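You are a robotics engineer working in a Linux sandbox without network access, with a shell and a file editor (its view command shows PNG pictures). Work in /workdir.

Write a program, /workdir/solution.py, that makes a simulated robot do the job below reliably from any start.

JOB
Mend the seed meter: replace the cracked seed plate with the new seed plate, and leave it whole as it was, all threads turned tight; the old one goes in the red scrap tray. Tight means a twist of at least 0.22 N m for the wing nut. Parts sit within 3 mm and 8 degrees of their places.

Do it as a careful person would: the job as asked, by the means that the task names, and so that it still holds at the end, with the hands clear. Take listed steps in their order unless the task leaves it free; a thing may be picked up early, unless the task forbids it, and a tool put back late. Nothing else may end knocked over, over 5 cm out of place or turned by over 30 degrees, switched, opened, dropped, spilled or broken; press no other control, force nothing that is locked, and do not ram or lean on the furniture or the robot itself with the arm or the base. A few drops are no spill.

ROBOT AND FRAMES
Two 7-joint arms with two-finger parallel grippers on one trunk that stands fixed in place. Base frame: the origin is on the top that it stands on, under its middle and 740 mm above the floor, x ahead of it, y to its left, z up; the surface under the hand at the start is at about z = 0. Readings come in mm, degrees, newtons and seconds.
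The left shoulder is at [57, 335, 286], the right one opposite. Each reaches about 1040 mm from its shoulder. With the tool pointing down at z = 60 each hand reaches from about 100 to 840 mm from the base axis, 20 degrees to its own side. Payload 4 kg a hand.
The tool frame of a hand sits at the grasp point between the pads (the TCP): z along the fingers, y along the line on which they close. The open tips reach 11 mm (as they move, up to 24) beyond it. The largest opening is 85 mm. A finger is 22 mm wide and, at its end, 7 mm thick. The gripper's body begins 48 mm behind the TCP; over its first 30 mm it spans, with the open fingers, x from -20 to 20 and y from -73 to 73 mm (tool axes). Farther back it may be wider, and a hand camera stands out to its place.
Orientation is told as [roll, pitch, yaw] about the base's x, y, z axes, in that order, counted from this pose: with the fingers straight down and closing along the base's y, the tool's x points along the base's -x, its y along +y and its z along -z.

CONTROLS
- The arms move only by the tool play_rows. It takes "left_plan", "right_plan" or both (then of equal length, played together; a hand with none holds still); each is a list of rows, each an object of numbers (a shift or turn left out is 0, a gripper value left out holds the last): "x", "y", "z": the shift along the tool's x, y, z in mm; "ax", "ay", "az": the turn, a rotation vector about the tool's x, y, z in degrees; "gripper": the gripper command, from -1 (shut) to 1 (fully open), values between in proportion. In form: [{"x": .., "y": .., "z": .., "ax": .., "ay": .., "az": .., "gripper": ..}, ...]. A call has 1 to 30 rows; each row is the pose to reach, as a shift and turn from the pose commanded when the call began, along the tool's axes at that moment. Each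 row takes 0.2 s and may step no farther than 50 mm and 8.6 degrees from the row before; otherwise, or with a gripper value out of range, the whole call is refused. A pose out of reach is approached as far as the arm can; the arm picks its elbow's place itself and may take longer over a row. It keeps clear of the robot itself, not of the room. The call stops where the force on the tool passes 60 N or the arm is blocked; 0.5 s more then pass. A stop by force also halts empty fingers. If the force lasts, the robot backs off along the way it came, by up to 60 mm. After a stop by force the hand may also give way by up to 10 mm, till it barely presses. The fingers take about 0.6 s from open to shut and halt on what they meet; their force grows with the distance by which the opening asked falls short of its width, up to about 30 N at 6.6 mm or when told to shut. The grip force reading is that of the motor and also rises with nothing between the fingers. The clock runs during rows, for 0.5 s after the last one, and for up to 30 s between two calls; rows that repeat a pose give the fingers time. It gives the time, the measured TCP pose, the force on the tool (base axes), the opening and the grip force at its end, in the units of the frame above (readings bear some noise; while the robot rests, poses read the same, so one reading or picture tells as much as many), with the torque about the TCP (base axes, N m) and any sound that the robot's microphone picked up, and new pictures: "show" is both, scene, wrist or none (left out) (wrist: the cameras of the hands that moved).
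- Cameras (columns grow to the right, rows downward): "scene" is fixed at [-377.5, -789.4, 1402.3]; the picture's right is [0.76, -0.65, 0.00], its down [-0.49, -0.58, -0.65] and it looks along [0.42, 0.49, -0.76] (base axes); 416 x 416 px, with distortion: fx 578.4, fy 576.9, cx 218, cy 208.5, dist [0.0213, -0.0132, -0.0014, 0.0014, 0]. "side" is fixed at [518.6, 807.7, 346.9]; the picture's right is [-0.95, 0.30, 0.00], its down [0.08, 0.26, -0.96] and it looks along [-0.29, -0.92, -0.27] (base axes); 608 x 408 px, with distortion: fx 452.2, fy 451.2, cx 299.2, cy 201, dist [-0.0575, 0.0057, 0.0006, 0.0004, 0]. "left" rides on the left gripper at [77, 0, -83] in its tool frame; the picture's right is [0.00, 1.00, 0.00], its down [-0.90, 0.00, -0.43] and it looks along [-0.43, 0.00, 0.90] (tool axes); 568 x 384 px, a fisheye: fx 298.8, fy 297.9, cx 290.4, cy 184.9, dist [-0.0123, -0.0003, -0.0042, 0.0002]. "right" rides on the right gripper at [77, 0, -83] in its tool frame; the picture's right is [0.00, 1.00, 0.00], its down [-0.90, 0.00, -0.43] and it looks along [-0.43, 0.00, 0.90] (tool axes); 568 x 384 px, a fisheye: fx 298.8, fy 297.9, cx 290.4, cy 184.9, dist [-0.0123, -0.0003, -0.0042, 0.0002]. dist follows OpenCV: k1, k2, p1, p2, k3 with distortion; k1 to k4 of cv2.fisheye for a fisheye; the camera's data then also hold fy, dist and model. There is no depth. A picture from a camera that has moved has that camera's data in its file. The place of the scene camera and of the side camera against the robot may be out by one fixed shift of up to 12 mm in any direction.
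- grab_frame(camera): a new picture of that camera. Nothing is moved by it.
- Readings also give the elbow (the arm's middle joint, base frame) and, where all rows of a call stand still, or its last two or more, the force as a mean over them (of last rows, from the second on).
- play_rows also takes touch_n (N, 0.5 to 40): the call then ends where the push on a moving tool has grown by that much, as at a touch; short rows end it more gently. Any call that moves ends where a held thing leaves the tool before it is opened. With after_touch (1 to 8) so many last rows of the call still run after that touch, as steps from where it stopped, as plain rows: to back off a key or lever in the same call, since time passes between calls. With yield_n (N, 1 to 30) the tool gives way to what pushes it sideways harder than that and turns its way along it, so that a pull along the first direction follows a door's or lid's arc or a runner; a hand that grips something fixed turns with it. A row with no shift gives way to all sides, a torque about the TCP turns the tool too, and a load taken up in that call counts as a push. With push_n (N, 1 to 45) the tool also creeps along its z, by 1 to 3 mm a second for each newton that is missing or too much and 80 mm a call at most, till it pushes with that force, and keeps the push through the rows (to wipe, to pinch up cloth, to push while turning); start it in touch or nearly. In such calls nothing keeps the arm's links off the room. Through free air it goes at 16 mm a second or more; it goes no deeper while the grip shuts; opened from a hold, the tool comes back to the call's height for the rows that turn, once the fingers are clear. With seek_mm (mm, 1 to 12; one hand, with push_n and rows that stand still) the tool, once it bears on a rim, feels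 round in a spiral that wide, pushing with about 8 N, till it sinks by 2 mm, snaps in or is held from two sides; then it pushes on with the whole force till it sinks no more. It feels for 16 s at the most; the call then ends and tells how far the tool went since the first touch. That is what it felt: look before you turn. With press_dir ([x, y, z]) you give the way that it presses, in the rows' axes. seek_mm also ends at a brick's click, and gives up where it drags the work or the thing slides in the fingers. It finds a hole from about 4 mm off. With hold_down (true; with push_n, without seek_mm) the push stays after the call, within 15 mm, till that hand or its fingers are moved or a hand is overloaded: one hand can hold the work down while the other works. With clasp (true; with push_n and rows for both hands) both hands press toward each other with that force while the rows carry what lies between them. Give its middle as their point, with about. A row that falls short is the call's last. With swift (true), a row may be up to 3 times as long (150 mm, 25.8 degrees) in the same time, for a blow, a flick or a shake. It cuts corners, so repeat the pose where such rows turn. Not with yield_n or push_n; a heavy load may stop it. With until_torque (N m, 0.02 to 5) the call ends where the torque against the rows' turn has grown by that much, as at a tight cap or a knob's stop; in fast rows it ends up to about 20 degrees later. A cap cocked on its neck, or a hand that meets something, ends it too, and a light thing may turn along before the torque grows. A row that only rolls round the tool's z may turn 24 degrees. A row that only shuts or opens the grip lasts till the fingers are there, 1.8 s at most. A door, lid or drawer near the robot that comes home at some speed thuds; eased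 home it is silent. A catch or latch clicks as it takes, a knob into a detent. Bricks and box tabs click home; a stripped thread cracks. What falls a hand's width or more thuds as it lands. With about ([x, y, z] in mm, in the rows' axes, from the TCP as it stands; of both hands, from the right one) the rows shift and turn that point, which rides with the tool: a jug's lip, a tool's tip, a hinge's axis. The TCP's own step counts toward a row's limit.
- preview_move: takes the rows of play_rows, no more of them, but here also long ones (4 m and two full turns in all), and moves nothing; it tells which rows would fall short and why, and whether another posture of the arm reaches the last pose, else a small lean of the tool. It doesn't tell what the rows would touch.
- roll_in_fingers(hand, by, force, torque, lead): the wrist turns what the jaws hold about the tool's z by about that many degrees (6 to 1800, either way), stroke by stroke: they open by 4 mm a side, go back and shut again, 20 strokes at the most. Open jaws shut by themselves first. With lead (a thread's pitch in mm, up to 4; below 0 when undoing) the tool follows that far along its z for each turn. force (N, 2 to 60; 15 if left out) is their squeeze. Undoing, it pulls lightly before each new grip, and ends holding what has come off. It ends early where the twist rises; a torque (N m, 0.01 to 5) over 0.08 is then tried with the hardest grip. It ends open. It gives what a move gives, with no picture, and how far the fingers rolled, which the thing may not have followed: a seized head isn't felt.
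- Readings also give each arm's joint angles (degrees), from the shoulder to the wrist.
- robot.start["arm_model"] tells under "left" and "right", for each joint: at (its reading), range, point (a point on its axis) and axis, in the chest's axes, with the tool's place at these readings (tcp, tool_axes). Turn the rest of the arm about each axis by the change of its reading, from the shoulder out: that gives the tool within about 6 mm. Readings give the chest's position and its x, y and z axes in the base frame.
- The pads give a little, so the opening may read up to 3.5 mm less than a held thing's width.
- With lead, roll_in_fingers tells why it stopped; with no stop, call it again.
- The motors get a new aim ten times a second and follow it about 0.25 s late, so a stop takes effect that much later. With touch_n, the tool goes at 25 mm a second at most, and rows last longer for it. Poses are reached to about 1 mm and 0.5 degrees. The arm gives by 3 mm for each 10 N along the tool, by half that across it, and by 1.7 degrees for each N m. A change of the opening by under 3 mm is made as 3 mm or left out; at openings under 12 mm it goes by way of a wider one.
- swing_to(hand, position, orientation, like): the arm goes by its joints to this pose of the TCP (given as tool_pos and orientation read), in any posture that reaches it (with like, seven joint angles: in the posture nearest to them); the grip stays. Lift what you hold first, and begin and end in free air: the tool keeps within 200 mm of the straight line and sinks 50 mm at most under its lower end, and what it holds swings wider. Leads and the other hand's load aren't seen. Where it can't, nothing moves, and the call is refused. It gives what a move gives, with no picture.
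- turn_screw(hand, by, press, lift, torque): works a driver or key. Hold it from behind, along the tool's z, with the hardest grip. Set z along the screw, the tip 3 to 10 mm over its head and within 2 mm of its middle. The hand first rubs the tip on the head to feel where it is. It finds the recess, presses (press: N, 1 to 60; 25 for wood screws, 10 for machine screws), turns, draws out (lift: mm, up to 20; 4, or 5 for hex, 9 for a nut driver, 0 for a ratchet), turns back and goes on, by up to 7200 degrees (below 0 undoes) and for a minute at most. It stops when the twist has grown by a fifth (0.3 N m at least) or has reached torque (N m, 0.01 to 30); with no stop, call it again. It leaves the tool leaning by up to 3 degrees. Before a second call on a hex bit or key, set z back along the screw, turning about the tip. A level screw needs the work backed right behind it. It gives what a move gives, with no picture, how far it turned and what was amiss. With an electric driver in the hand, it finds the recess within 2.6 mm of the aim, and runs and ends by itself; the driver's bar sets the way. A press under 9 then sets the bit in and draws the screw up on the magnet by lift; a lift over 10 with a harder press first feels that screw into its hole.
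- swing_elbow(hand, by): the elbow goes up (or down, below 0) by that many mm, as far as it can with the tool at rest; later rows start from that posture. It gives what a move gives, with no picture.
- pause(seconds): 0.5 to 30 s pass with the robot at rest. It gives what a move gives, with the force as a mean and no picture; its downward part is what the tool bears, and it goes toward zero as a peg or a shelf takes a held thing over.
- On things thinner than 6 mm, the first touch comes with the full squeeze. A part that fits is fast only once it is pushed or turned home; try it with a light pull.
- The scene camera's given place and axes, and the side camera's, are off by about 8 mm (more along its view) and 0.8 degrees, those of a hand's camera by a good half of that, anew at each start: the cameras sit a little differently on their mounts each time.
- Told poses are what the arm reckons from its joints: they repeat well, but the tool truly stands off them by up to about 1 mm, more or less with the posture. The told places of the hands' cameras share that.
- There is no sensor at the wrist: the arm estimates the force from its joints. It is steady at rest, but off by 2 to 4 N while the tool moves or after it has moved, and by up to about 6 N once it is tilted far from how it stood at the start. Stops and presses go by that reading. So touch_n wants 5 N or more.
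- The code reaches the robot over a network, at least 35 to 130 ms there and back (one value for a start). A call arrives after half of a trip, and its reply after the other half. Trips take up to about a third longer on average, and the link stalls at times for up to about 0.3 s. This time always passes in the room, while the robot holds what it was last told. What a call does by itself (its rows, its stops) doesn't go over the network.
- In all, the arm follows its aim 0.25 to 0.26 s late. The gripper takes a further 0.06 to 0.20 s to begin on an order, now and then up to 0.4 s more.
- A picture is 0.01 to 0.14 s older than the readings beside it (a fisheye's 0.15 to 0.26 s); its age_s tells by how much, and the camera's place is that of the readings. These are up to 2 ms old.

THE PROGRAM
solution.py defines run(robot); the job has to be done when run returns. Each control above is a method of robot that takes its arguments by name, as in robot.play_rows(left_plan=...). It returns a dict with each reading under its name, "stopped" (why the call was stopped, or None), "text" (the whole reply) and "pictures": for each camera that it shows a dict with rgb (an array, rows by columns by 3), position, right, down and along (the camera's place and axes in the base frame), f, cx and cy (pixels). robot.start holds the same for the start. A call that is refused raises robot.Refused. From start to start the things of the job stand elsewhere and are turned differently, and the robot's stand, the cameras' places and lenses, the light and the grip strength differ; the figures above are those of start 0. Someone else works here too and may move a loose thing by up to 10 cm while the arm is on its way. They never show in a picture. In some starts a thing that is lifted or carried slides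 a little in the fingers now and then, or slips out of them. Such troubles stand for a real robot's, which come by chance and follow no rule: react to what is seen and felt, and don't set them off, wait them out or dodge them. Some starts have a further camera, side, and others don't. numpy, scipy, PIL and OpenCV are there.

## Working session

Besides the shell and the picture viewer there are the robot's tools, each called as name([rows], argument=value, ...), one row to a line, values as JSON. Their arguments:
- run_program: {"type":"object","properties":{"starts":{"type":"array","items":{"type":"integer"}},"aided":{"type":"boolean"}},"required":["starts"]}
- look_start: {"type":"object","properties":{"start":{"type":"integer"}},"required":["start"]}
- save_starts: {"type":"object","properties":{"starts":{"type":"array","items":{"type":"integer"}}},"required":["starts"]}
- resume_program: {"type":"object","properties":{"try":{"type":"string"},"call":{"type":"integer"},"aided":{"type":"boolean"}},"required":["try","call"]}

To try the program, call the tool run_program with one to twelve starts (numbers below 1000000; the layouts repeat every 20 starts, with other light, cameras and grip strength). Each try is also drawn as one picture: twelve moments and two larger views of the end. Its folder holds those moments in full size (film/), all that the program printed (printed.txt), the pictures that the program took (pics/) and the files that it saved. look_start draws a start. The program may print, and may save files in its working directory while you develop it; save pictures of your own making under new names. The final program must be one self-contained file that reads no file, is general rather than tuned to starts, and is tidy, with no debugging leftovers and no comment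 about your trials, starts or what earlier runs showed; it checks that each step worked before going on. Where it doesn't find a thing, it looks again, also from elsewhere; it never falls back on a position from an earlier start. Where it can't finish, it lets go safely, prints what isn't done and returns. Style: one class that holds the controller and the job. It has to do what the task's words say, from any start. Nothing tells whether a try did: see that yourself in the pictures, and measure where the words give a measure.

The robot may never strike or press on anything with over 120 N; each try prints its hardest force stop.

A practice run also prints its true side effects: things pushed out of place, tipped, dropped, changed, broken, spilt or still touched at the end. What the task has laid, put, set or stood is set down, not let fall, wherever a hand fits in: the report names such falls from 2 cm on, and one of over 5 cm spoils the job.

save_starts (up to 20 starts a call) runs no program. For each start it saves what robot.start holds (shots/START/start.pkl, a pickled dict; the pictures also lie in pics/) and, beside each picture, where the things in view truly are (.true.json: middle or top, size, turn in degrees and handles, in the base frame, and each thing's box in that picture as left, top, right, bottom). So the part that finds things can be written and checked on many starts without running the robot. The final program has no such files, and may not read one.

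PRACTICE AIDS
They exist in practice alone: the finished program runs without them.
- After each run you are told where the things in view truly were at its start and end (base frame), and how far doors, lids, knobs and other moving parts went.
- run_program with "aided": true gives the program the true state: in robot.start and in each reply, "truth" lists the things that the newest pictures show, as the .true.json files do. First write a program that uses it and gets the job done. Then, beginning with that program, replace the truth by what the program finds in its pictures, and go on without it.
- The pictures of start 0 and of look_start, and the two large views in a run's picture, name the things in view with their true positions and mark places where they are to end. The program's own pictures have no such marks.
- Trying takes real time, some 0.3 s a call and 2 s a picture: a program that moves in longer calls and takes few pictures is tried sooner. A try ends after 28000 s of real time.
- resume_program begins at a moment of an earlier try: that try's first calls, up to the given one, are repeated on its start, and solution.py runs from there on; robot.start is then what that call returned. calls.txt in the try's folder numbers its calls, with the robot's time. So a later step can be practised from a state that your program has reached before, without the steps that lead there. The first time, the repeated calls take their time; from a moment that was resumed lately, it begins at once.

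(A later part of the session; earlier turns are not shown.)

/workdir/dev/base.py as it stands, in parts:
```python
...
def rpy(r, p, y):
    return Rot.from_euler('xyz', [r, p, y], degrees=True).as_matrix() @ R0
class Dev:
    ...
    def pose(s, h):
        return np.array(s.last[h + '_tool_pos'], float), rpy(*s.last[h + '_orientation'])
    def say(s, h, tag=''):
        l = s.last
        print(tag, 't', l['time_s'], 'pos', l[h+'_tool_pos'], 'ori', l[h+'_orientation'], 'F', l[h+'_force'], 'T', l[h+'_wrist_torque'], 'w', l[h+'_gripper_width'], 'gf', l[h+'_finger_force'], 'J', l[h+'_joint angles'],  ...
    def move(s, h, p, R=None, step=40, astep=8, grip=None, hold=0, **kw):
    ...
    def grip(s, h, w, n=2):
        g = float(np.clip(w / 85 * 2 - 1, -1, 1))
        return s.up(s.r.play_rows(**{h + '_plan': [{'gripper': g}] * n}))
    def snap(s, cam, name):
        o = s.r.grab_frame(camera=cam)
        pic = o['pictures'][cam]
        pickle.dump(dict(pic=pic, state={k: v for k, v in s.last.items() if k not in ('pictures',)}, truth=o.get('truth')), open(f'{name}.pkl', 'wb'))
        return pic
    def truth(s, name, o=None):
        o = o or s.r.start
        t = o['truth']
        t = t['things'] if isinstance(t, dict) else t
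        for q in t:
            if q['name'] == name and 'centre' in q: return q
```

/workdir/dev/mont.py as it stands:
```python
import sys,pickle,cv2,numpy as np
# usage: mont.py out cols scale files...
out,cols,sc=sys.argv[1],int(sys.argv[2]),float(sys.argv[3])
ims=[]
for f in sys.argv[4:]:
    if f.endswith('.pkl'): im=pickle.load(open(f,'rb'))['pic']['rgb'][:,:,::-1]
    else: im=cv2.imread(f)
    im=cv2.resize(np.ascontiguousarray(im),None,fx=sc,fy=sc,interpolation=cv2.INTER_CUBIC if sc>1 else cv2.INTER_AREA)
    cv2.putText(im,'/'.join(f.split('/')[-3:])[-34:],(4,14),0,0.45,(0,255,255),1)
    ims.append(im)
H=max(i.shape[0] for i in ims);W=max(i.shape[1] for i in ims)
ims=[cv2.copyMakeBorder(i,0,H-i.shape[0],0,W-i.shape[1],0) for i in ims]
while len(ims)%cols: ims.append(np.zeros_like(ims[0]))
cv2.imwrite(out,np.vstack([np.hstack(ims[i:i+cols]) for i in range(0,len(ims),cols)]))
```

```bash
cd /workdir; R=$(ls -d runs/* | tail -1); cat $R/printed.txt | cut -c1-200; tail -3 $R/calls.txt
```

```text
 t 8.8 pos [290.5, 49.5, 106.4] ori [0.0, 0.0, -67.5] F [-0.4, 0.1, 1.6] T [-0.04, -0.05, -0.02] w 58.4 gf 0.1 J [9.4, 40.5, -61.2, 117.3, 47.0, 51.2, 150.2] stop None
turn 0 t 12.7 pos [290.2, 50.1, 107.6] ori [0.1, -0.2, 113.0] F [0.9, 5.9, -6.0] T [-0.11, 0.07, -0.12] w 17.2 gf 30.0 J [97.6, 41.7, 71.7, 120.2, -49.3, 56.3, 68.5] stop None
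   rise 1.2 real 31
   truth ([290.0, 50.0, 90.0], 90.0, 0)
turn 1 t 20.0 pos [290.0, 50.7, 108.2] ori [0.2, -0.2, 112.9] F [-0.9, 5.2, -5.7] T [0.37, 0.09, -0.05] w 17.2 gf 29.5 J [97.4, 41.5, 71.6, 120.2, -49.0, 56.3, 68.5] stop None
   rise 1.1 real 56
turn 2 t 27.3 pos [289.8, 50.8, 108.4] ori [0.2, -0.2, 112.9] F [-1.1, 4.3, -4.4] T [0.41, 0.13, -0.05] w 17.2 gf 29.8 J [97.4, 41.3, 71.4, 120.2, -48.8, 56.2, 68.3] stop None
   rise 1.0 real 80
turn 3 t 34.9 pos [289.7, 50.8, 109.3] ori [0.1, -0.3, 112.8] F [-0.8, 5.1, -2.3] T [0.2, 0.03, -0.09] w 17.2 gf 30.0 J [97.4, 41.1, 71.3, 120.1, -48.5, 56.0, 68.0] stop None
   rise 1.3 real 104
turn 4 t 42.4 pos [290.0, 50.4, 109.7] ori [0.0, 0.2, 112.7] F [-2.7, 4.9, -4.3] T [0.2, -0.28, -0.04] w 17.2 gf 29.6 J [97.7, 40.8, 71.4, 120.4, -48.7, 55.6, 68.3] stop None
   rise 0.9 real 125
   truth ([290.0, 50.0, 92.0], 90.0, 0)
turn 5 t 49.9 pos [289.9, 50.8, 110.5] ori [0.3, -0.1, 113.0] F [0.4, 6.2, -4.4] T [0.06, 0.09, -0.12] w 17.2 gf 29.9 J [97.4, 40.8, 71.4, 120.1, -48.4, 56.2, 67.9] stop None
   rise 1.1 real 149
turn 6 t 57.2 pos [289.8, 50.3, 110.9] ori [0.1, -0.1, 113.0] F [-0.4, 4.2, -5.9] T [0.27, -0.08, -0.1] w 17.2 gf 30.2 J [97.6, 40.7, 71.3, 120.1, -48.2, 56.0, 67.5] stop None
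   rise 0.9 real 168
turn 7 t 64.7 pos [289.9, 50.7, 111.6] ori [0.1, -0.1, 113.0] F [-0.5, 6.2, -4.7] T [0.17, 0.09, -0.1] w 17.2 gf 30.1 J [97.5, 40.5, 71.2, 120.2, -48.0, 55.8, 67.4] stop None
   rise 1.4 real 185
turn 8 t 72.4 pos [289.8, 50.5, 112.3] ori [0.1, -0.2, 112.8] F [0.2, 5.0, -2.8] T [0.26, 0.35, -0.06] w 17.2 gf 29.9 J [97.4, 40.3, 70.9, 119.9, -47.5, 55.9, 67.1] stop None
   rise 0.9 real 201
   truth ([290.0, 50.0, 95.0], 90.0, 0)
turn 9 t 80.1 pos [289.8, 50.9, 112.7] ori [0.1, -0.1, 113.0] F [-0.3, 5.4, -2.6] T [0.2, 0.21, -0.02] w 17.2 gf 29.4 J [97.5, 40.0, 70.9, 120.1, -47.4, 55.6, 66.9] stop None
   rise 0.7 real 219
turn 10 t 87.2 pos [289.9, 50.6, 113.7] ori [0.2, -0.1, 112.9] F [-0.4, 5.0, -3.3] T [0.17, 0.29, -0.02] w 17.2 gf 29.7 J [97.4, 40.0, 71.0, 119.9, -47.4, 55.9, 67.0] stop None
   rise 0.4 real 235
turn 11 t 94.8 pos [290.0, 50.8, 114.0] ori [0.2, -0.2, 112.7] F [-0.9, 5.7, -3.1] T [0.08, 0.13, -0.14] w 17.2 gf 29.7 J [97.4, 39.8, 70.8, 119.9, -47.0, 55.8, 66.8] stop None
   rise 0.9 real 250
turn 12 t 102.9 pos [290.4, 50.3, 116.2] ori [0.1, 0.3, 112.3] F [-0.7, -1.0, 0.9] T [0.21, -0.06, -0.04] w 16.8 gf 29.6 J [97.4, 39.1, 70.5, 120.0, -46.6, 55.2, 66.8] stop None
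   rise 2.7 real 268
   truth ([290.0, 50.0, 99.0], 89.0, 0)
pull t 105.1 pos [291.5, 49.9, 120.7] ori [0.1, 0.2, 112.2] F [0.2, -0.5, -0.8] T [0.09, -0.02, -0.01] w 16.8 gf 29.7 J [97.6, 38.7, 70.9, 119.5, -45.8, 55.8, 66.2] stop None
   truth ([291.0, 50.0, 103.0], 89.0, 0)
time_s: 105.1
left_tool_pos: [291.5, 49.9, 120.7]
left_orientation: [0.1, 0.2, 112.2]
left_force: [0.2, -0.5, -0.8]
left_mean force: [0.07, -2.07, -0.41]
left_wrist_torque: [0.09, -0.02, -0.01]
left_gripper_width: 16.8
left_finger_force: 29.7
left_joint angles: [97.6, 38.7, 70.9, 119.5, -45.8, 55.8, 66.2]
left_elbow: [33.9, 63.0, 611.0]
right_tool_pos: [350.2, -329.8, 299.9]
right_orientation: [-0.1, 0.0, 0.0]
right_force: [1.9, -0.6, -1.7]
right_mean force: [1.84, -0.51, -1.7]
right_wrist_torque: [0.02, 0.33, -0.09]
right_gripper_width: 85.1
right_finger_force: 0.0
right_joint angles: [-71.2, 31.1, -104.5, 107.7, 30.4, 82.1, 139.8]
right_elbow: [116.1, -535.0, 649.0]
left joints allow a turn about the tool's z of: [230.0, -270.0]
chest position: [0.0, 0.2, 285.8]
chest axes: [[1.0, 0.0, 0.0], [0.0, 1.0, 0.0], [0.0, 0.0, 1.0]]
   truth ([290.0, 50.0, 129.0], 89.0, 0)
37 106.4 s play_rows
38 106.5 s grab_frame
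39 106.5 s grab_frame
```

```bash
cd /workdir; cat > dev/e4.py <<'EOF'
def run(robot):
    t0=time.time()
    d = Dev(robot)
    h='left'
    def tr(name):
        o=robot.grab_frame(camera=h); t=d.truth(name,o); print('   truth',name,t and (t['centre'],t['yaw'],t['tilt']))
    g=lambda w: w/85*2-1
    def down(z,R,tag):
        p,_=d.pose(h); o=d.move(h,[p[0],p[1],z],R,step=3,touch_n=6); d.say(h,tag); print(o['text'].split('\n')[0:2], 'real',round(time.time()-t0))
    Y=lambda y: rpy(0,0,y)
    d.move(h,[290,50,146],Y(22.5)); d.snap(h,'nut_held')
    d.move(h,[220,-90,140],Y(22.5)); d.move(h,[220,-90,40],Y(22.5))
    down(20,Y(22.5),'nut down'); d.grip(h,50,1); d.snap(h,'nut_rel')
    d.move(h,[220,-90,70],Y(22.5),hold=1); d.snap(h,'nut_t0')
    d.move(h,[290,50,150],Y(0),grip=g(75),hold=1); d.snap(h,'cone_0')
    d.move(h,[290,50,76],Y(0),hold=1); d.snap(h,'cone_1'); d.grip(h,0,1); d.say(h,'cone grip'); d.snap(h,'cone_2')
    d.move(h,[290,50,140],Y(0),step=15); d.say(h,'cone lift'); d.snap(h,'cone_held')
    d.move(h,[290,-95,140],Y(0)); d.move(h,[290,-95,35],Y(0)); down(15,Y(0),'cone down'); d.grip(h,75,1); d.snap(h,'cone_rel')
    d.move(h,[290,-95,90],Y(0),hold=1); d.snap(h,'cone_t0')
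    d.move(h,[290,-95,130],Y(0));  d.move(h,[368,50,130],Y(0),hold=1); d.snap(h,'brush_0')
    d.move(h,[368,50,67],Y(0),hold=1); d.snap(h,'brush_1'); d.grip(h,0,1); d.say(h,'brush grip'); d.snap(h,'brush_2')
    d.move(h,[368,50,110],Y(0),step=10); d.say(h,'brush lift'); d.snap(h,'brush_held')
    d.move(h,[368,-90,110],Y(0)); d.move(h,[368,-90,40],Y(0)); down(15,Y(0),'brush down'); d.grip(h,75,1); d.snap(h,'brush_rel')
    d.move(h,[368,-90,90],Y(0),hold=1); d.snap(h,'brush_t0')
    d.move(h,[368,-90,140],Y(0)); d.move(h,[290,50,140],Y(0),grip=g(60),hold=1); d.snap(h,'old_0')
    d.move(h,[290,50,67],Y(0),hold=1); d.snap(h,'old_1'); d.grip(h,0,1); d.say(h,'old grip'); d.snap(h,'old_2')
    d.move(h,[290,50,140],Y(0),step=10); d.say(h,'old lift'); d.snap(h,'old_held')
    d.move('right',[400,-480,330],Y(0))
    d.move(h,[310,-240,140],Y(0)); d.move(h,[310,-240,45],Y(0)); down(25,Y(0),'old down'); d.grip(h,60,1)
    d.move(h,[310,-240,150],Y(0),grip=1,hold=1); d.snap(h,'old_t0')
    d.move(h,[290,50,140],Y(0),hold=1); d.snap(h,'empty_0')
    d.move(h,[367,50,110],Y(0),hold=1); d.snap(h,'empty_1')
    d.move(h,[330,50,130],Y(90),hold=1); d.snap(h,'empty_2')
    d.move(h,[290,50,110],rpy(-40,0,90),hold=1); d.snap(h,'empty_3')
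    d.move(h,[290,50,130],rpy(0,0,90));
    d.move(h,[290,-90,130],rpy(0,0,90),hold=1); d.snap(h,'parts_0')
    d.move(h,[290,-90,70],rpy(0,0,90),hold=1); d.snap(h,'parts_1')
    d.move(h,[290,-90,130],rpy(0,0,0));
    d.move(h,[220,-90,60],rpy(0,-30,0),hold=1); d.snap(h,'parts_2')
    d.move(h,[220,-90,160],rpy(0,0,0));
    print('real',round(time.time()-t0))
EOF
cat dev/base.py dev/e4.py > solution.py
```

```text
(no output)
```

resume_program(try="004_start0", call=37, aided=true)

```text
start 0: the program ran to its end; ended at 186 s after 73 calls; force stops 0; side effects: none; picture: runs/005_start0/film.png
truly, at the start (base frame, mm): seed plate middle [243.0, 304.0, 11.0], turned 145.0 degrees; cut-off brush middle [355.0, 50.0, 51.0], turned -90.0 degrees; hub cone middle [290.0, 50.0, 68.0], turned -90.0 degrees; wing nut middle [290.0, 50.0, 89.0], turned -90.0 degrees; cracked seed plate middle [290.0, 50.0, 47.0], turned -90.0 degrees; red scrap tray top [310.0, -240.0, 4.0], turned -90.0 degrees; leaflet middle [601.0, -11.0, 133.0], turned -91.0 degrees; red scrap tray middle [310.0, -240.0, 13.0], turned -90.0 degrees
truly, at the end (base frame, mm): seed plate middle [243.0, 304.0, 11.0], turned 145.0 degrees; cut-off brush middle [355.0, -90.0, 8.0], turned -90.0 degrees; hub cone middle [290.0, -96.0, 10.0], turned -90.0 degrees; wing nut middle [219.0, -91.0, 11.0], turned 0.0 degrees; cracked seed plate middle [309.0, -240.0, 15.0], turned -90.0 degrees; red scrap tray top [310.0, -240.0, 4.0], turned -90.0 degrees; red scrap tray middle [310.0, -240.0, 13.0], turned -90.0 degrees; oil bottle middle [665.0, -450.0, 109.0], turned -84.0 degrees; squeeze bottle middle [642.0, -570.0, 86.0], turned -71.0 degrees; leaflet middle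 [601.0, -11.0, 133.0], turned -91.0 degrees
op stopped in row 6 (left hand): the force on the tool changed by as much as was asked; the commanded pose now lies on the row's line, as far along as the tool got
['time_s: 115.4', 'left_tool_pos: [219.6, -91.1, 28.3]'] real 35
cone grip t 122.7 pos [289.7, 49.9, 75.6] ori [0.3, 0.0, -0.2] F [-1.0, -0.5, 1.1] T [0.13, -0.1, 0.01] w 52.0 gf 29.5 J [75.3, 31.4, 33.8, 121.4, -29.5, 35.6, 159.4] stop None
cone lift t 124.3 pos [289.6, 49.5, 141.0] ori [0.0, -0.1, 0.2] F [2.6, 1.1, -0.8] T [-0.15, 0.16, -0.17] w 52.0 gf 29.4 J [81.0, 23.6, 40.5, 117.5, -21.1, 46.0, 151.7] stop None
cone down t 130.4 pos [289.2, -95.8, 20.7] ori [0.0, 0.1, 0.2] F [-0.5, -1.4, 1.6] T [0.27, -0.1, 0.08] w 52.0 gf 29.6 J [80.3, 47.7, 29.8, 99.5, -33.5, 42.0, 146.8] stop stopped in row 7 (left hand): the force on the tool changed by as much as was asked; the commanded pose now lies on the row's line, as far along as the tool got
['time_s: 130.4', 'left_tool_pos: [289.2, -95.8, 20.7]'] real 91
brush grip t 138.2 pos [368.0, 49.5, 67.2] ori [0.0, 0.0, 0.0] F [0.6, 0.1, 1.6] T [-0.08, 0.04, -0.06] w 52.0 gf 30.3 J [57.8, 35.2, 22.5, 111.5, -21.4, 37.3, 158.1] stop None
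brush lift t 139.8 pos [367.7, 50.4, 110.3] ori [-0.1, 0.0, 0.0] F [1.0, -0.4, -0.6] T [0.0, 0.04, -0.04] w 52.0 gf 30.1 J [59.2, 30.3, 24.3, 109.5, -17.5, 43.8, 154.8] stop None
brush down t 145.0 pos [368.1, -89.4, 24.8] ori [0.0, 0.0, 0.0] F [1.1, -1.4, 0.9] T [0.23, 0.07, -0.05] w 52.0 gf 30.3 J [66.2, 48.9, 21.1, 91.1, -22.9, 44.3, 144.8] stop stopped in row 7 (left hand): the force on the tool changed by as much as was asked; the commanded pose now lies on the row's line, as far along as the tool got
['time_s: 145.0', 'left_tool_pos: [368.1, -89.4, 24.8]'] real 130
old grip t 153.2 pos [290.3, 50.5, 67.4] ori [0.0, -0.2, 0.1] F [1.4, -0.5, -0.6] T [0.11, 0.25, -0.01] w 33.6 gf 30.3 J [66.5, 30.6, 21.8, 121.7, -21.2, 31.1, 150.7] stop None
old lift t 155.4 pos [290.0, 49.0, 139.5] ori [0.1, -0.2, 0.1] F [0.5, -0.4, -0.4] T [0.1, 0.04, -0.1] w 33.6 gf 29.6 J [71.7, 21.8, 27.4, 117.2, -13.9, 44.1, 144.0] stop None
old down t 162.3 pos [310.2, -240.1, 35.1] ori [0.0, 0.1, -0.1] F [-1.5, -1.5, 1.5] T [0.26, -0.22, 0.08] w 33.6 gf 29.7 J [76.2, 58.7, 22.3, 64.8, -22.0, 60.4, 127.1] stop stopped in row 6 (left hand): the force on the tool changed by as much as was asked; the commanded pose now lies on the row's line, as far along as the tool got
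['time_s: 162.3', 'left_tool_pos: [310.2, -240.1, 35.1]'] real 181
real 225
```

```bash
cd /workdir; R=$(ls -d runs/* | tail -1); cat $R/printed.txt | cut -c1-200; tail -3 $R/calls.txt; ls $R
```

```text
nut down t 115.4 pos [219.6, -91.1, 28.3] ori [0.0, 0.0, 22.5] F [1.5, -0.2, 2.1] T [0.08, 0.18, -0.08] w 16.8 gf 30.1 J [93.1, 45.9, 36.9, 106.5, -40.6, 41.5, 124.6] stop stopped in row 6 (left hand)
['time_s: 115.4', 'left_tool_pos: [219.6, -91.1, 28.3]'] real 35
cone grip t 122.7 pos [289.7, 49.9, 75.6] ori [0.3, 0.0, -0.2] F [-1.0, -0.5, 1.1] T [0.13, -0.1, 0.01] w 52.0 gf 29.5 J [75.3, 31.4, 33.8, 121.4, -29.5, 35.6, 159.4] stop None
cone lift t 124.3 pos [289.6, 49.5, 141.0] ori [0.0, -0.1, 0.2] F [2.6, 1.1, -0.8] T [-0.15, 0.16, -0.17] w 52.0 gf 29.4 J [81.0, 23.6, 40.5, 117.5, -21.1, 46.0, 151.7] stop None
cone down t 130.4 pos [289.2, -95.8, 20.7] ori [0.0, 0.1, 0.2] F [-0.5, -1.4, 1.6] T [0.27, -0.1, 0.08] w 52.0 gf 29.6 J [80.3, 47.7, 29.8, 99.5, -33.5, 42.0, 146.8] stop stopped in row 7 (left hand):
['time_s: 130.4', 'left_tool_pos: [289.2, -95.8, 20.7]'] real 91
brush grip t 138.2 pos [368.0, 49.5, 67.2] ori [0.0, 0.0, 0.0] F [0.6, 0.1, 1.6] T [-0.08, 0.04, -0.06] w 52.0 gf 30.3 J [57.8, 35.2, 22.5, 111.5, -21.4, 37.3, 158.1] stop None
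brush lift t 139.8 pos [367.7, 50.4, 110.3] ori [-0.1, 0.0, 0.0] F [1.0, -0.4, -0.6] T [0.0, 0.04, -0.04] w 52.0 gf 30.1 J [59.2, 30.3, 24.3, 109.5, -17.5, 43.8, 154.8] stop None
brush down t 145.0 pos [368.1, -89.4, 24.8] ori [0.0, 0.0, 0.0] F [1.1, -1.4, 0.9] T [0.23, 0.07, -0.05] w 52.0 gf 30.3 J [66.2, 48.9, 21.1, 91.1, -22.9, 44.3, 144.8] stop stopped in row 7 (left hand)
['time_s: 145.0', 'left_tool_pos: [368.1, -89.4, 24.8]'] real 130
old grip t 153.2 pos [290.3, 50.5, 67.4] ori [0.0, -0.2, 0.1] F [1.4, -0.5, -0.6] T [0.11, 0.25, -0.01] w 33.6 gf 30.3 J [66.5, 30.6, 21.8, 121.7, -21.2, 31.1, 150.7] stop None
old lift t 155.4 pos [290.0, 49.0, 139.5] ori [0.1, -0.2, 0.1] F [0.5, -0.4, -0.4] T [0.1, 0.04, -0.1] w 33.6 gf 29.6 J [71.7, 21.8, 27.4, 117.2, -13.9, 44.1, 144.0] stop None
old down t 162.3 pos [310.2, -240.1, 35.1] ori [0.0, 0.1, -0.1] F [-1.5, -1.5, 1.5] T [0.26, -0.22, 0.08] w 33.6 gf 29.7 J [76.2, 58.7, 22.3, 64.8, -22.0, 60.4, 127.1] stop stopped in row 6 (left hand
['time_s: 162.3', 'left_tool_pos: [310.2, -240.1, 35.1]'] real 181
real 225
108 184.0 s play_rows
109 184.0 s grab_frame
110 185.5 s play_rows
brush_0.pkl
brush_1.pkl
brush_2.pkl
brush_held.pkl
brush_rel.pkl
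brush_t0.pkl
calls.txt
cone_0.pkl
cone_1.pkl
cone_2.pkl
cone_held.pkl
cone_rel.pkl
cone_t0.pkl
empty_0.pkl
empty_1.pkl
empty_2.pkl
empty_3.pkl
film
film.png
nut_held.pkl
nut_rel.pkl
nut_t0.pkl
old_0.pkl
old_1.pkl
old_2.pkl
old_held.pkl
old_t0.pkl
parts_0.pkl
parts_1.pkl
parts_2.pkl
pics
printed.txt
solution.py
```

```bash
cd /workdir; R=runs/005_start0; python3 dev/mont.py v/a.png 3 1 $R/nut_held.pkl $R/nut_rel.pkl $R/nut_t0.pkl $R/cone_0.pkl $R/cone_held.pkl $R/cone_t0.pkl $R/brush_0.pkl $R/brush_held.pkl $R/brush_t0.pkl $R/old_0.pkl $R/old_held.pkl $R/old_t0.pkl; python3 dev/mont.py v/b.png 2 1.5 $R/empty_[123].pkl $R/parts_?.pkl
```

```text
(no output)
```

View /workdir/v/a.png

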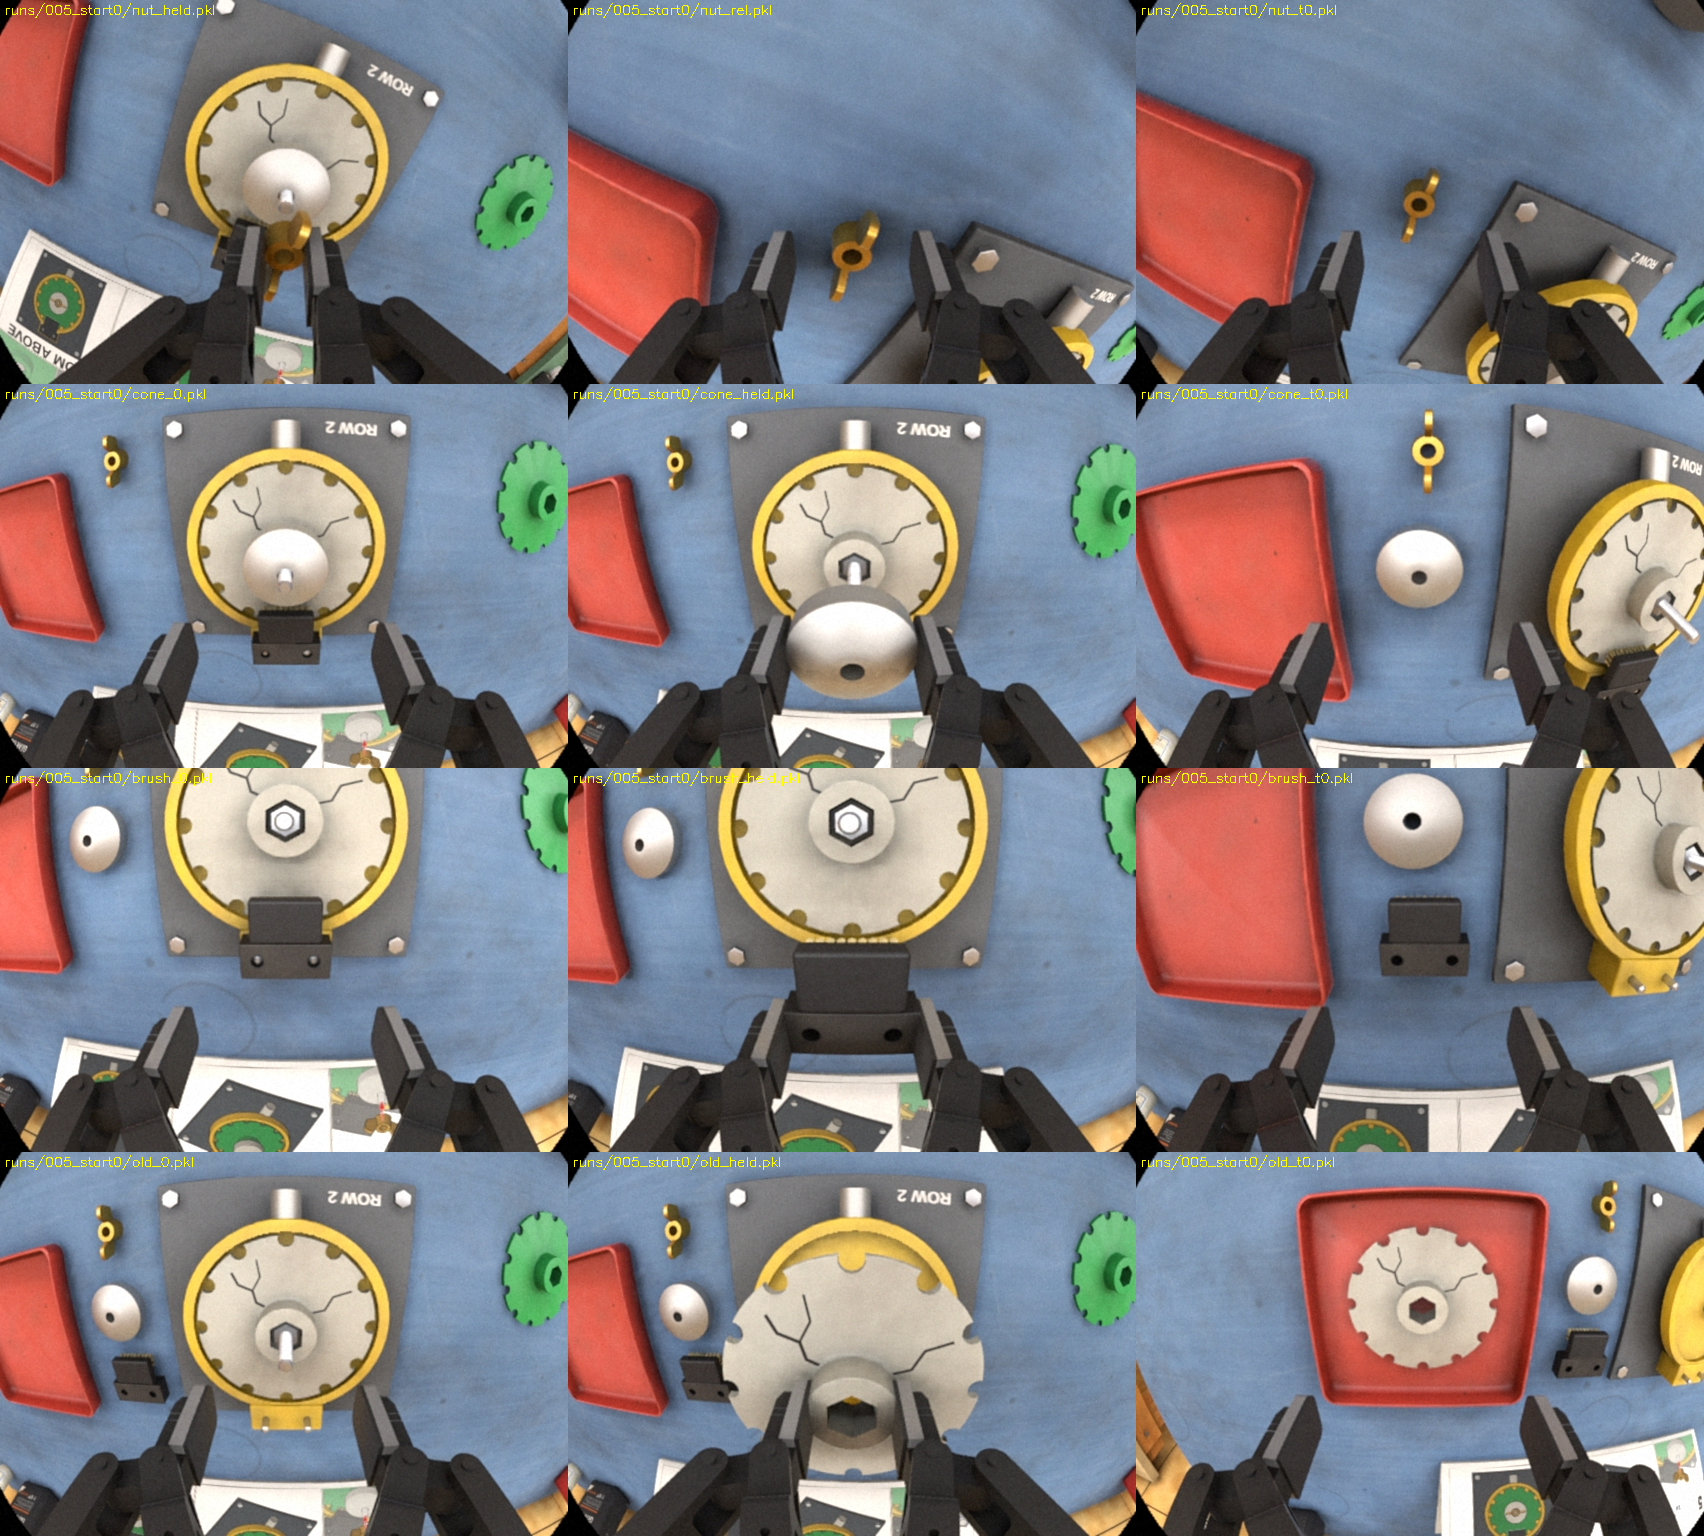

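View /workdir/v/b.png

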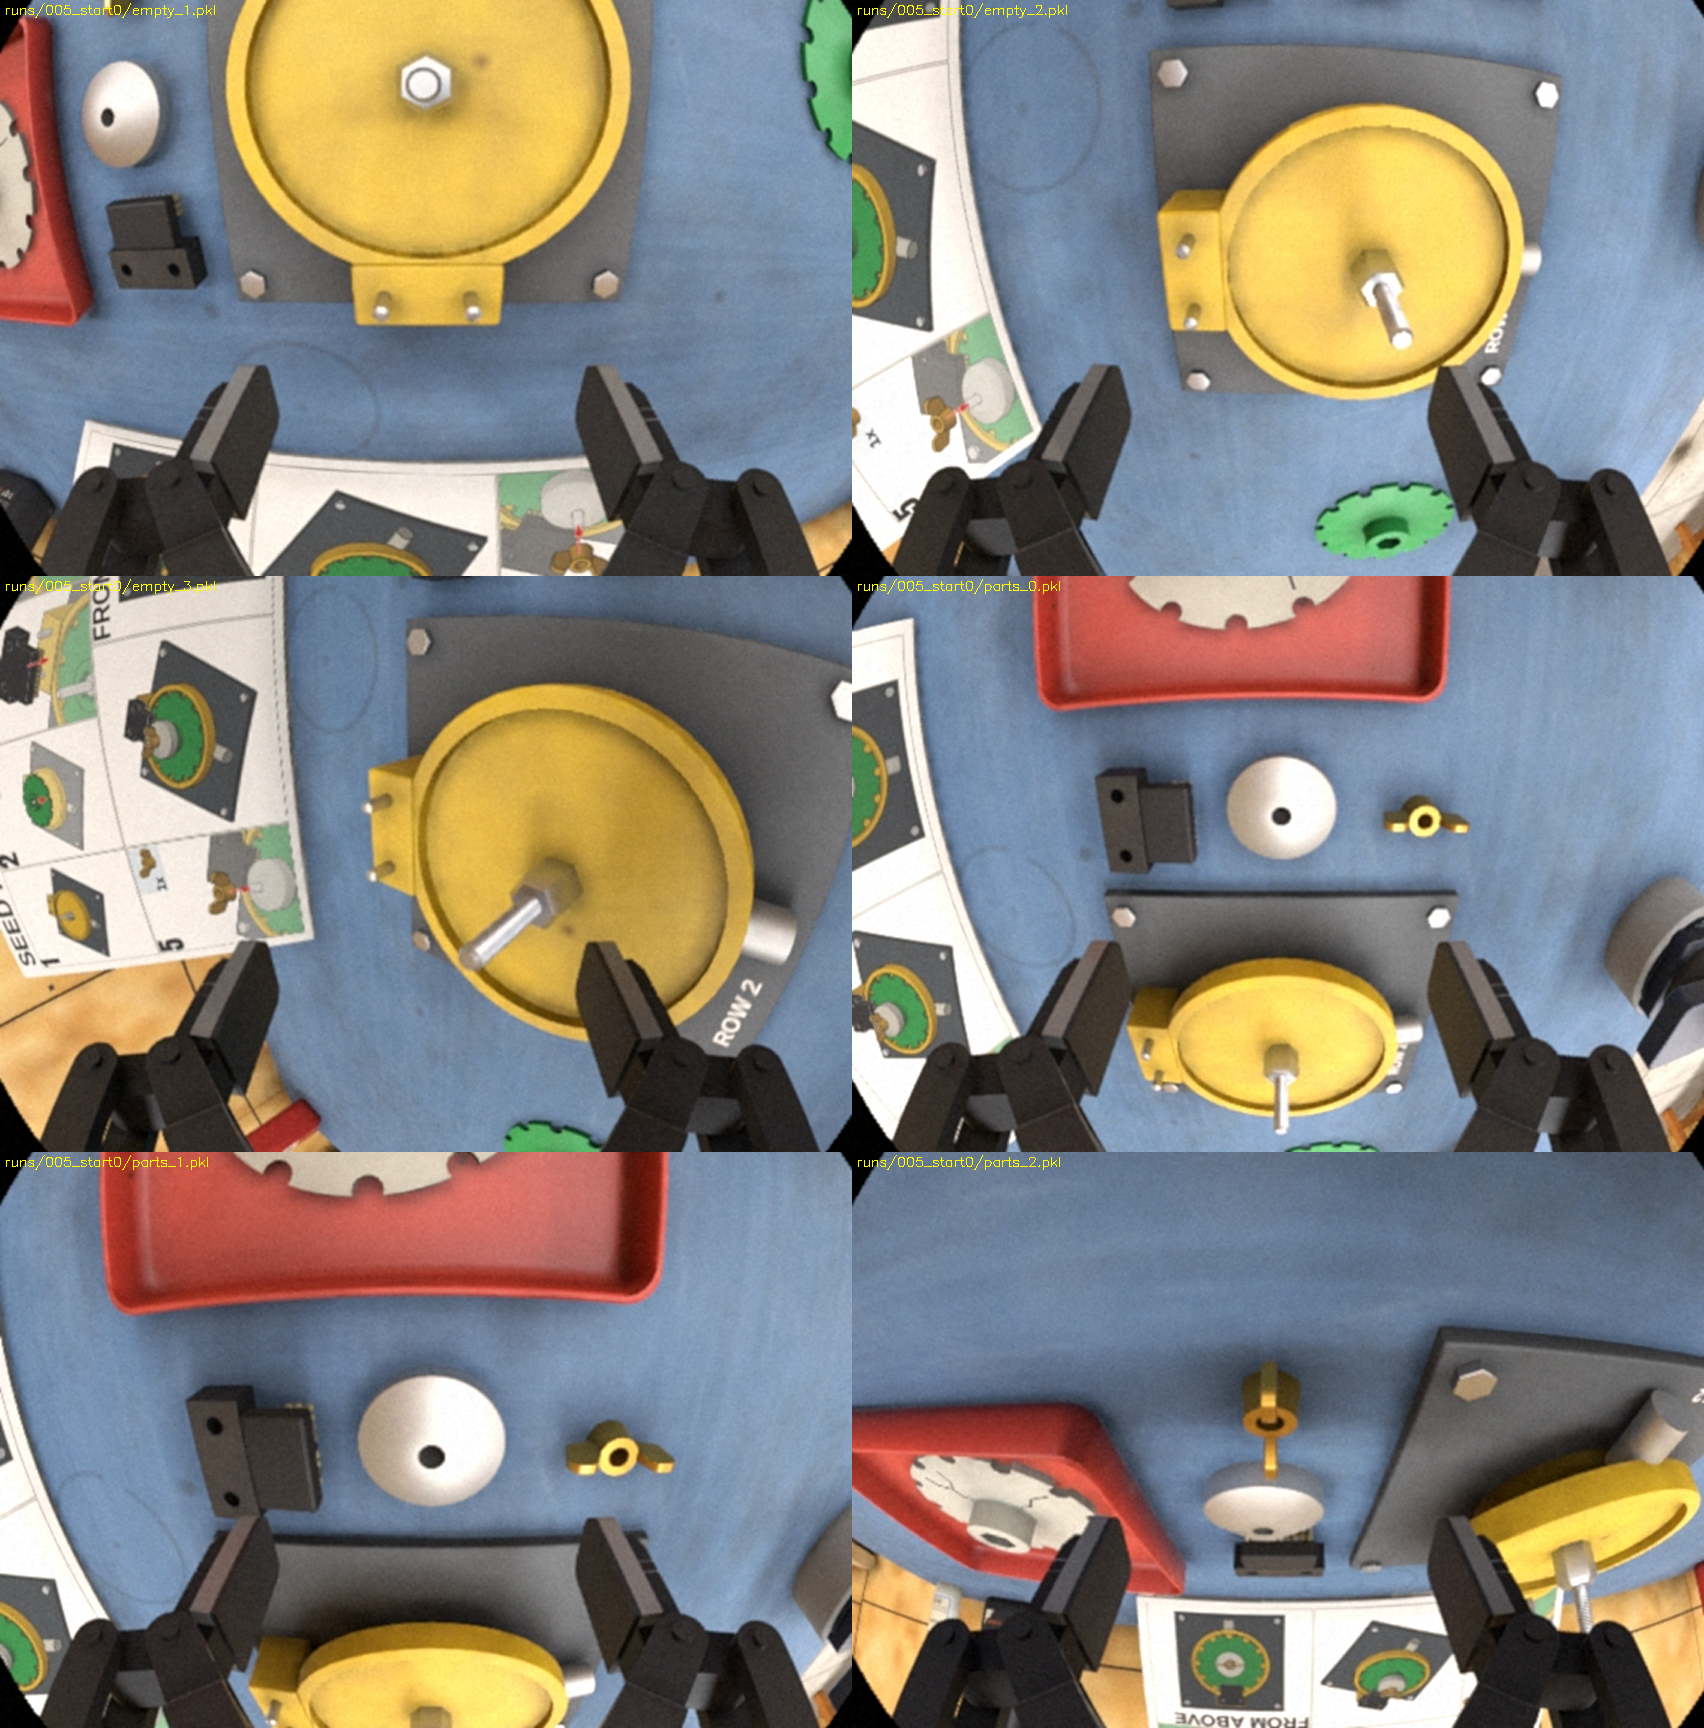

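```bash
cd /workdir; cat > dev/geo.py <<'EOF'
import pickle, numpy as np, cv2
from scipy.spatial.transform import Rotation as Rot
def load(f): return pickle.load(open(f,'rb'))['pic']
def campose(pic, cal=np.zeros(6)):
    A=np.column_stack([pic['right'],pic['down'],pic['along']]); u,_,vt=np.linalg.svd(A); A=u@vt
    return np.array(pic['position'])+A@cal[:3], A@Rot.from_rotvec(cal[3:6],degrees=True).as_matrix()
def project(pic,P,cal=np.zeros(6)):
    c,A=campose(pic,cal); q=(P-c)@A
    r=np.hypot(q[...,0],q[...,1])+1e-9; th=np.arctan2(r,q[...,2]); k=pic['dist']; t2=th*th
    td=th*(1+t2*(k[0]+t2*(k[1]+t2*(k[2]+t2*k[3]))))
    s=1+(cal[6] if len(cal)>6 else 0)
    return np.stack([s*pic['f']*td*q[...,0]/r+pic['cx'],s*pic['fy']*td*q[...,1]/r+pic['cy']],-1)
def ray(pic,uv,cal=np.zeros(6)):
    c,A=campose(pic,cal); uv=np.asarray(uv,float); s=1+(cal[6] if len(cal)>6 else 0)
    x=(uv[...,0]-pic['cx'])/pic['f']/s; y=(uv[...,1]-pic['cy'])/pic['fy']/s; td=np.hypot(x,y)+1e-12; th=td.copy(); k=pic['dist']
    for _ in range(6):
        t2=th*th; th=td/(1+t2*(k[0]+t2*(k[1]+t2*(k[2]+t2*k[3]))))
    return c,np.stack([np.sin(th)*x/td,np.sin(th)*y/td,np.cos(th)],-1)@A.T
def onz(pic,uv,z,cal=np.zeros(6)):
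    c,d=ray(pic,uv,cal); return c+d*((z-c[2])/d[...,2:3])
def tri(obs,cal=np.zeros(6)):
    M=np.zeros((3,3));b=np.zeros(3);L=[]
    for pic,uv in obs:
        c,d=ray(pic,uv,cal); Q=np.eye(3)-np.outer(d,d); M+=Q;b+=Q@c;L.append((c,Q))
    p=np.linalg.solve(M,b); return p,[round(float(np.linalg.norm(Q@(p-c))),2) for c,Q in L]
def plane(pic,o,ex,ey,half,res,cal=np.zeros(6),grid=10):
    g=np.arange(-half,half+1e-6,res); X,Y=np.meshgrid(g,g)
    uv=project(pic,np.array(o,float)+X[...,None]*np.array(ex,float)+Y[...,None]*np.array(ey,float),cal).astype(np.float32)
    im=cv2.remap(pic['rgb'],uv[...,0],uv[...,1],cv2.INTER_CUBIC)[:,:,::-1].copy()
    if grid:
        ov=im.copy()
        for t in np.arange(-(half//grid)*grid,half+1,grid):
            i=int(round((t+half)/res)); col=(0,0,255) if t==0 else (255,255,0)
            cv2.line(ov,(i,0),(i,len(g)),col,1); cv2.line(ov,(0,i),(len(g),i),col,1)
            cv2.putText(im,f'{t:g}',(i+2,10),0,0.35,(0,255,255),1); cv2.putText(im,f'{t:g}',(1,i-2),0,0.35,(0,255,255),1)
        im=cv2.addWeighted(im,0.7,ov,0.3,0)
    return im
def top(pic,o,half,res,cal=np.zeros(6),grid=10): return plane(pic,o,[0,1,0],[1,0,0],half,res,cal,grid)
def tile(ims,cols,out):
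    H=max(i.shape[0] for i in ims);W=max(i.shape[1] for i in ims)
    ims=[cv2.copyMakeBorder(i,0,H-i.shape[0],0,W-i.shape[1],0) for i in ims]
    while len(ims)%cols: ims.append(np.zeros_like(ims[0]))
    cv2.imwrite(out,np.vstack([np.hstack(ims[i:i+cols]) for i in range(0,len(ims),cols)]))
EOF
python3 - <<'EOF'
import sys; sys.path.insert(0,'dev')
from geo import *
ims=[]
for s in range(20):
    d=pickle.load(open(f'shots/{s}/start.pkl','rb'))
    for h in ('left','right')[s%2:s%2+1]:
        im=cv2.resize(d['pictures'][h]['rgb'][:,:,::-1],None,fx=.65,fy=.65,interpolation=cv2.INTER_AREA); cv2.putText(im,f'{s}{h[0]}',(5,20),0,.7,(0,255,255),2); ims.append(im)
tile(ims,4,'v/a.png')
R='runs/005_start0/'
tile([top(load(R+'empty_0.pkl'),[290,50,42],110,.3),top(load(R+'empty_2.pkl'),[290,50,42],110,.3),top(load(R+'empty_0.pkl'),[290,50,6],110,.3),top(load(R+'empty_2.pkl'),[290,50,6],110,.3)],2,'v/b.png')
EOF
```

```text
(no output)
```

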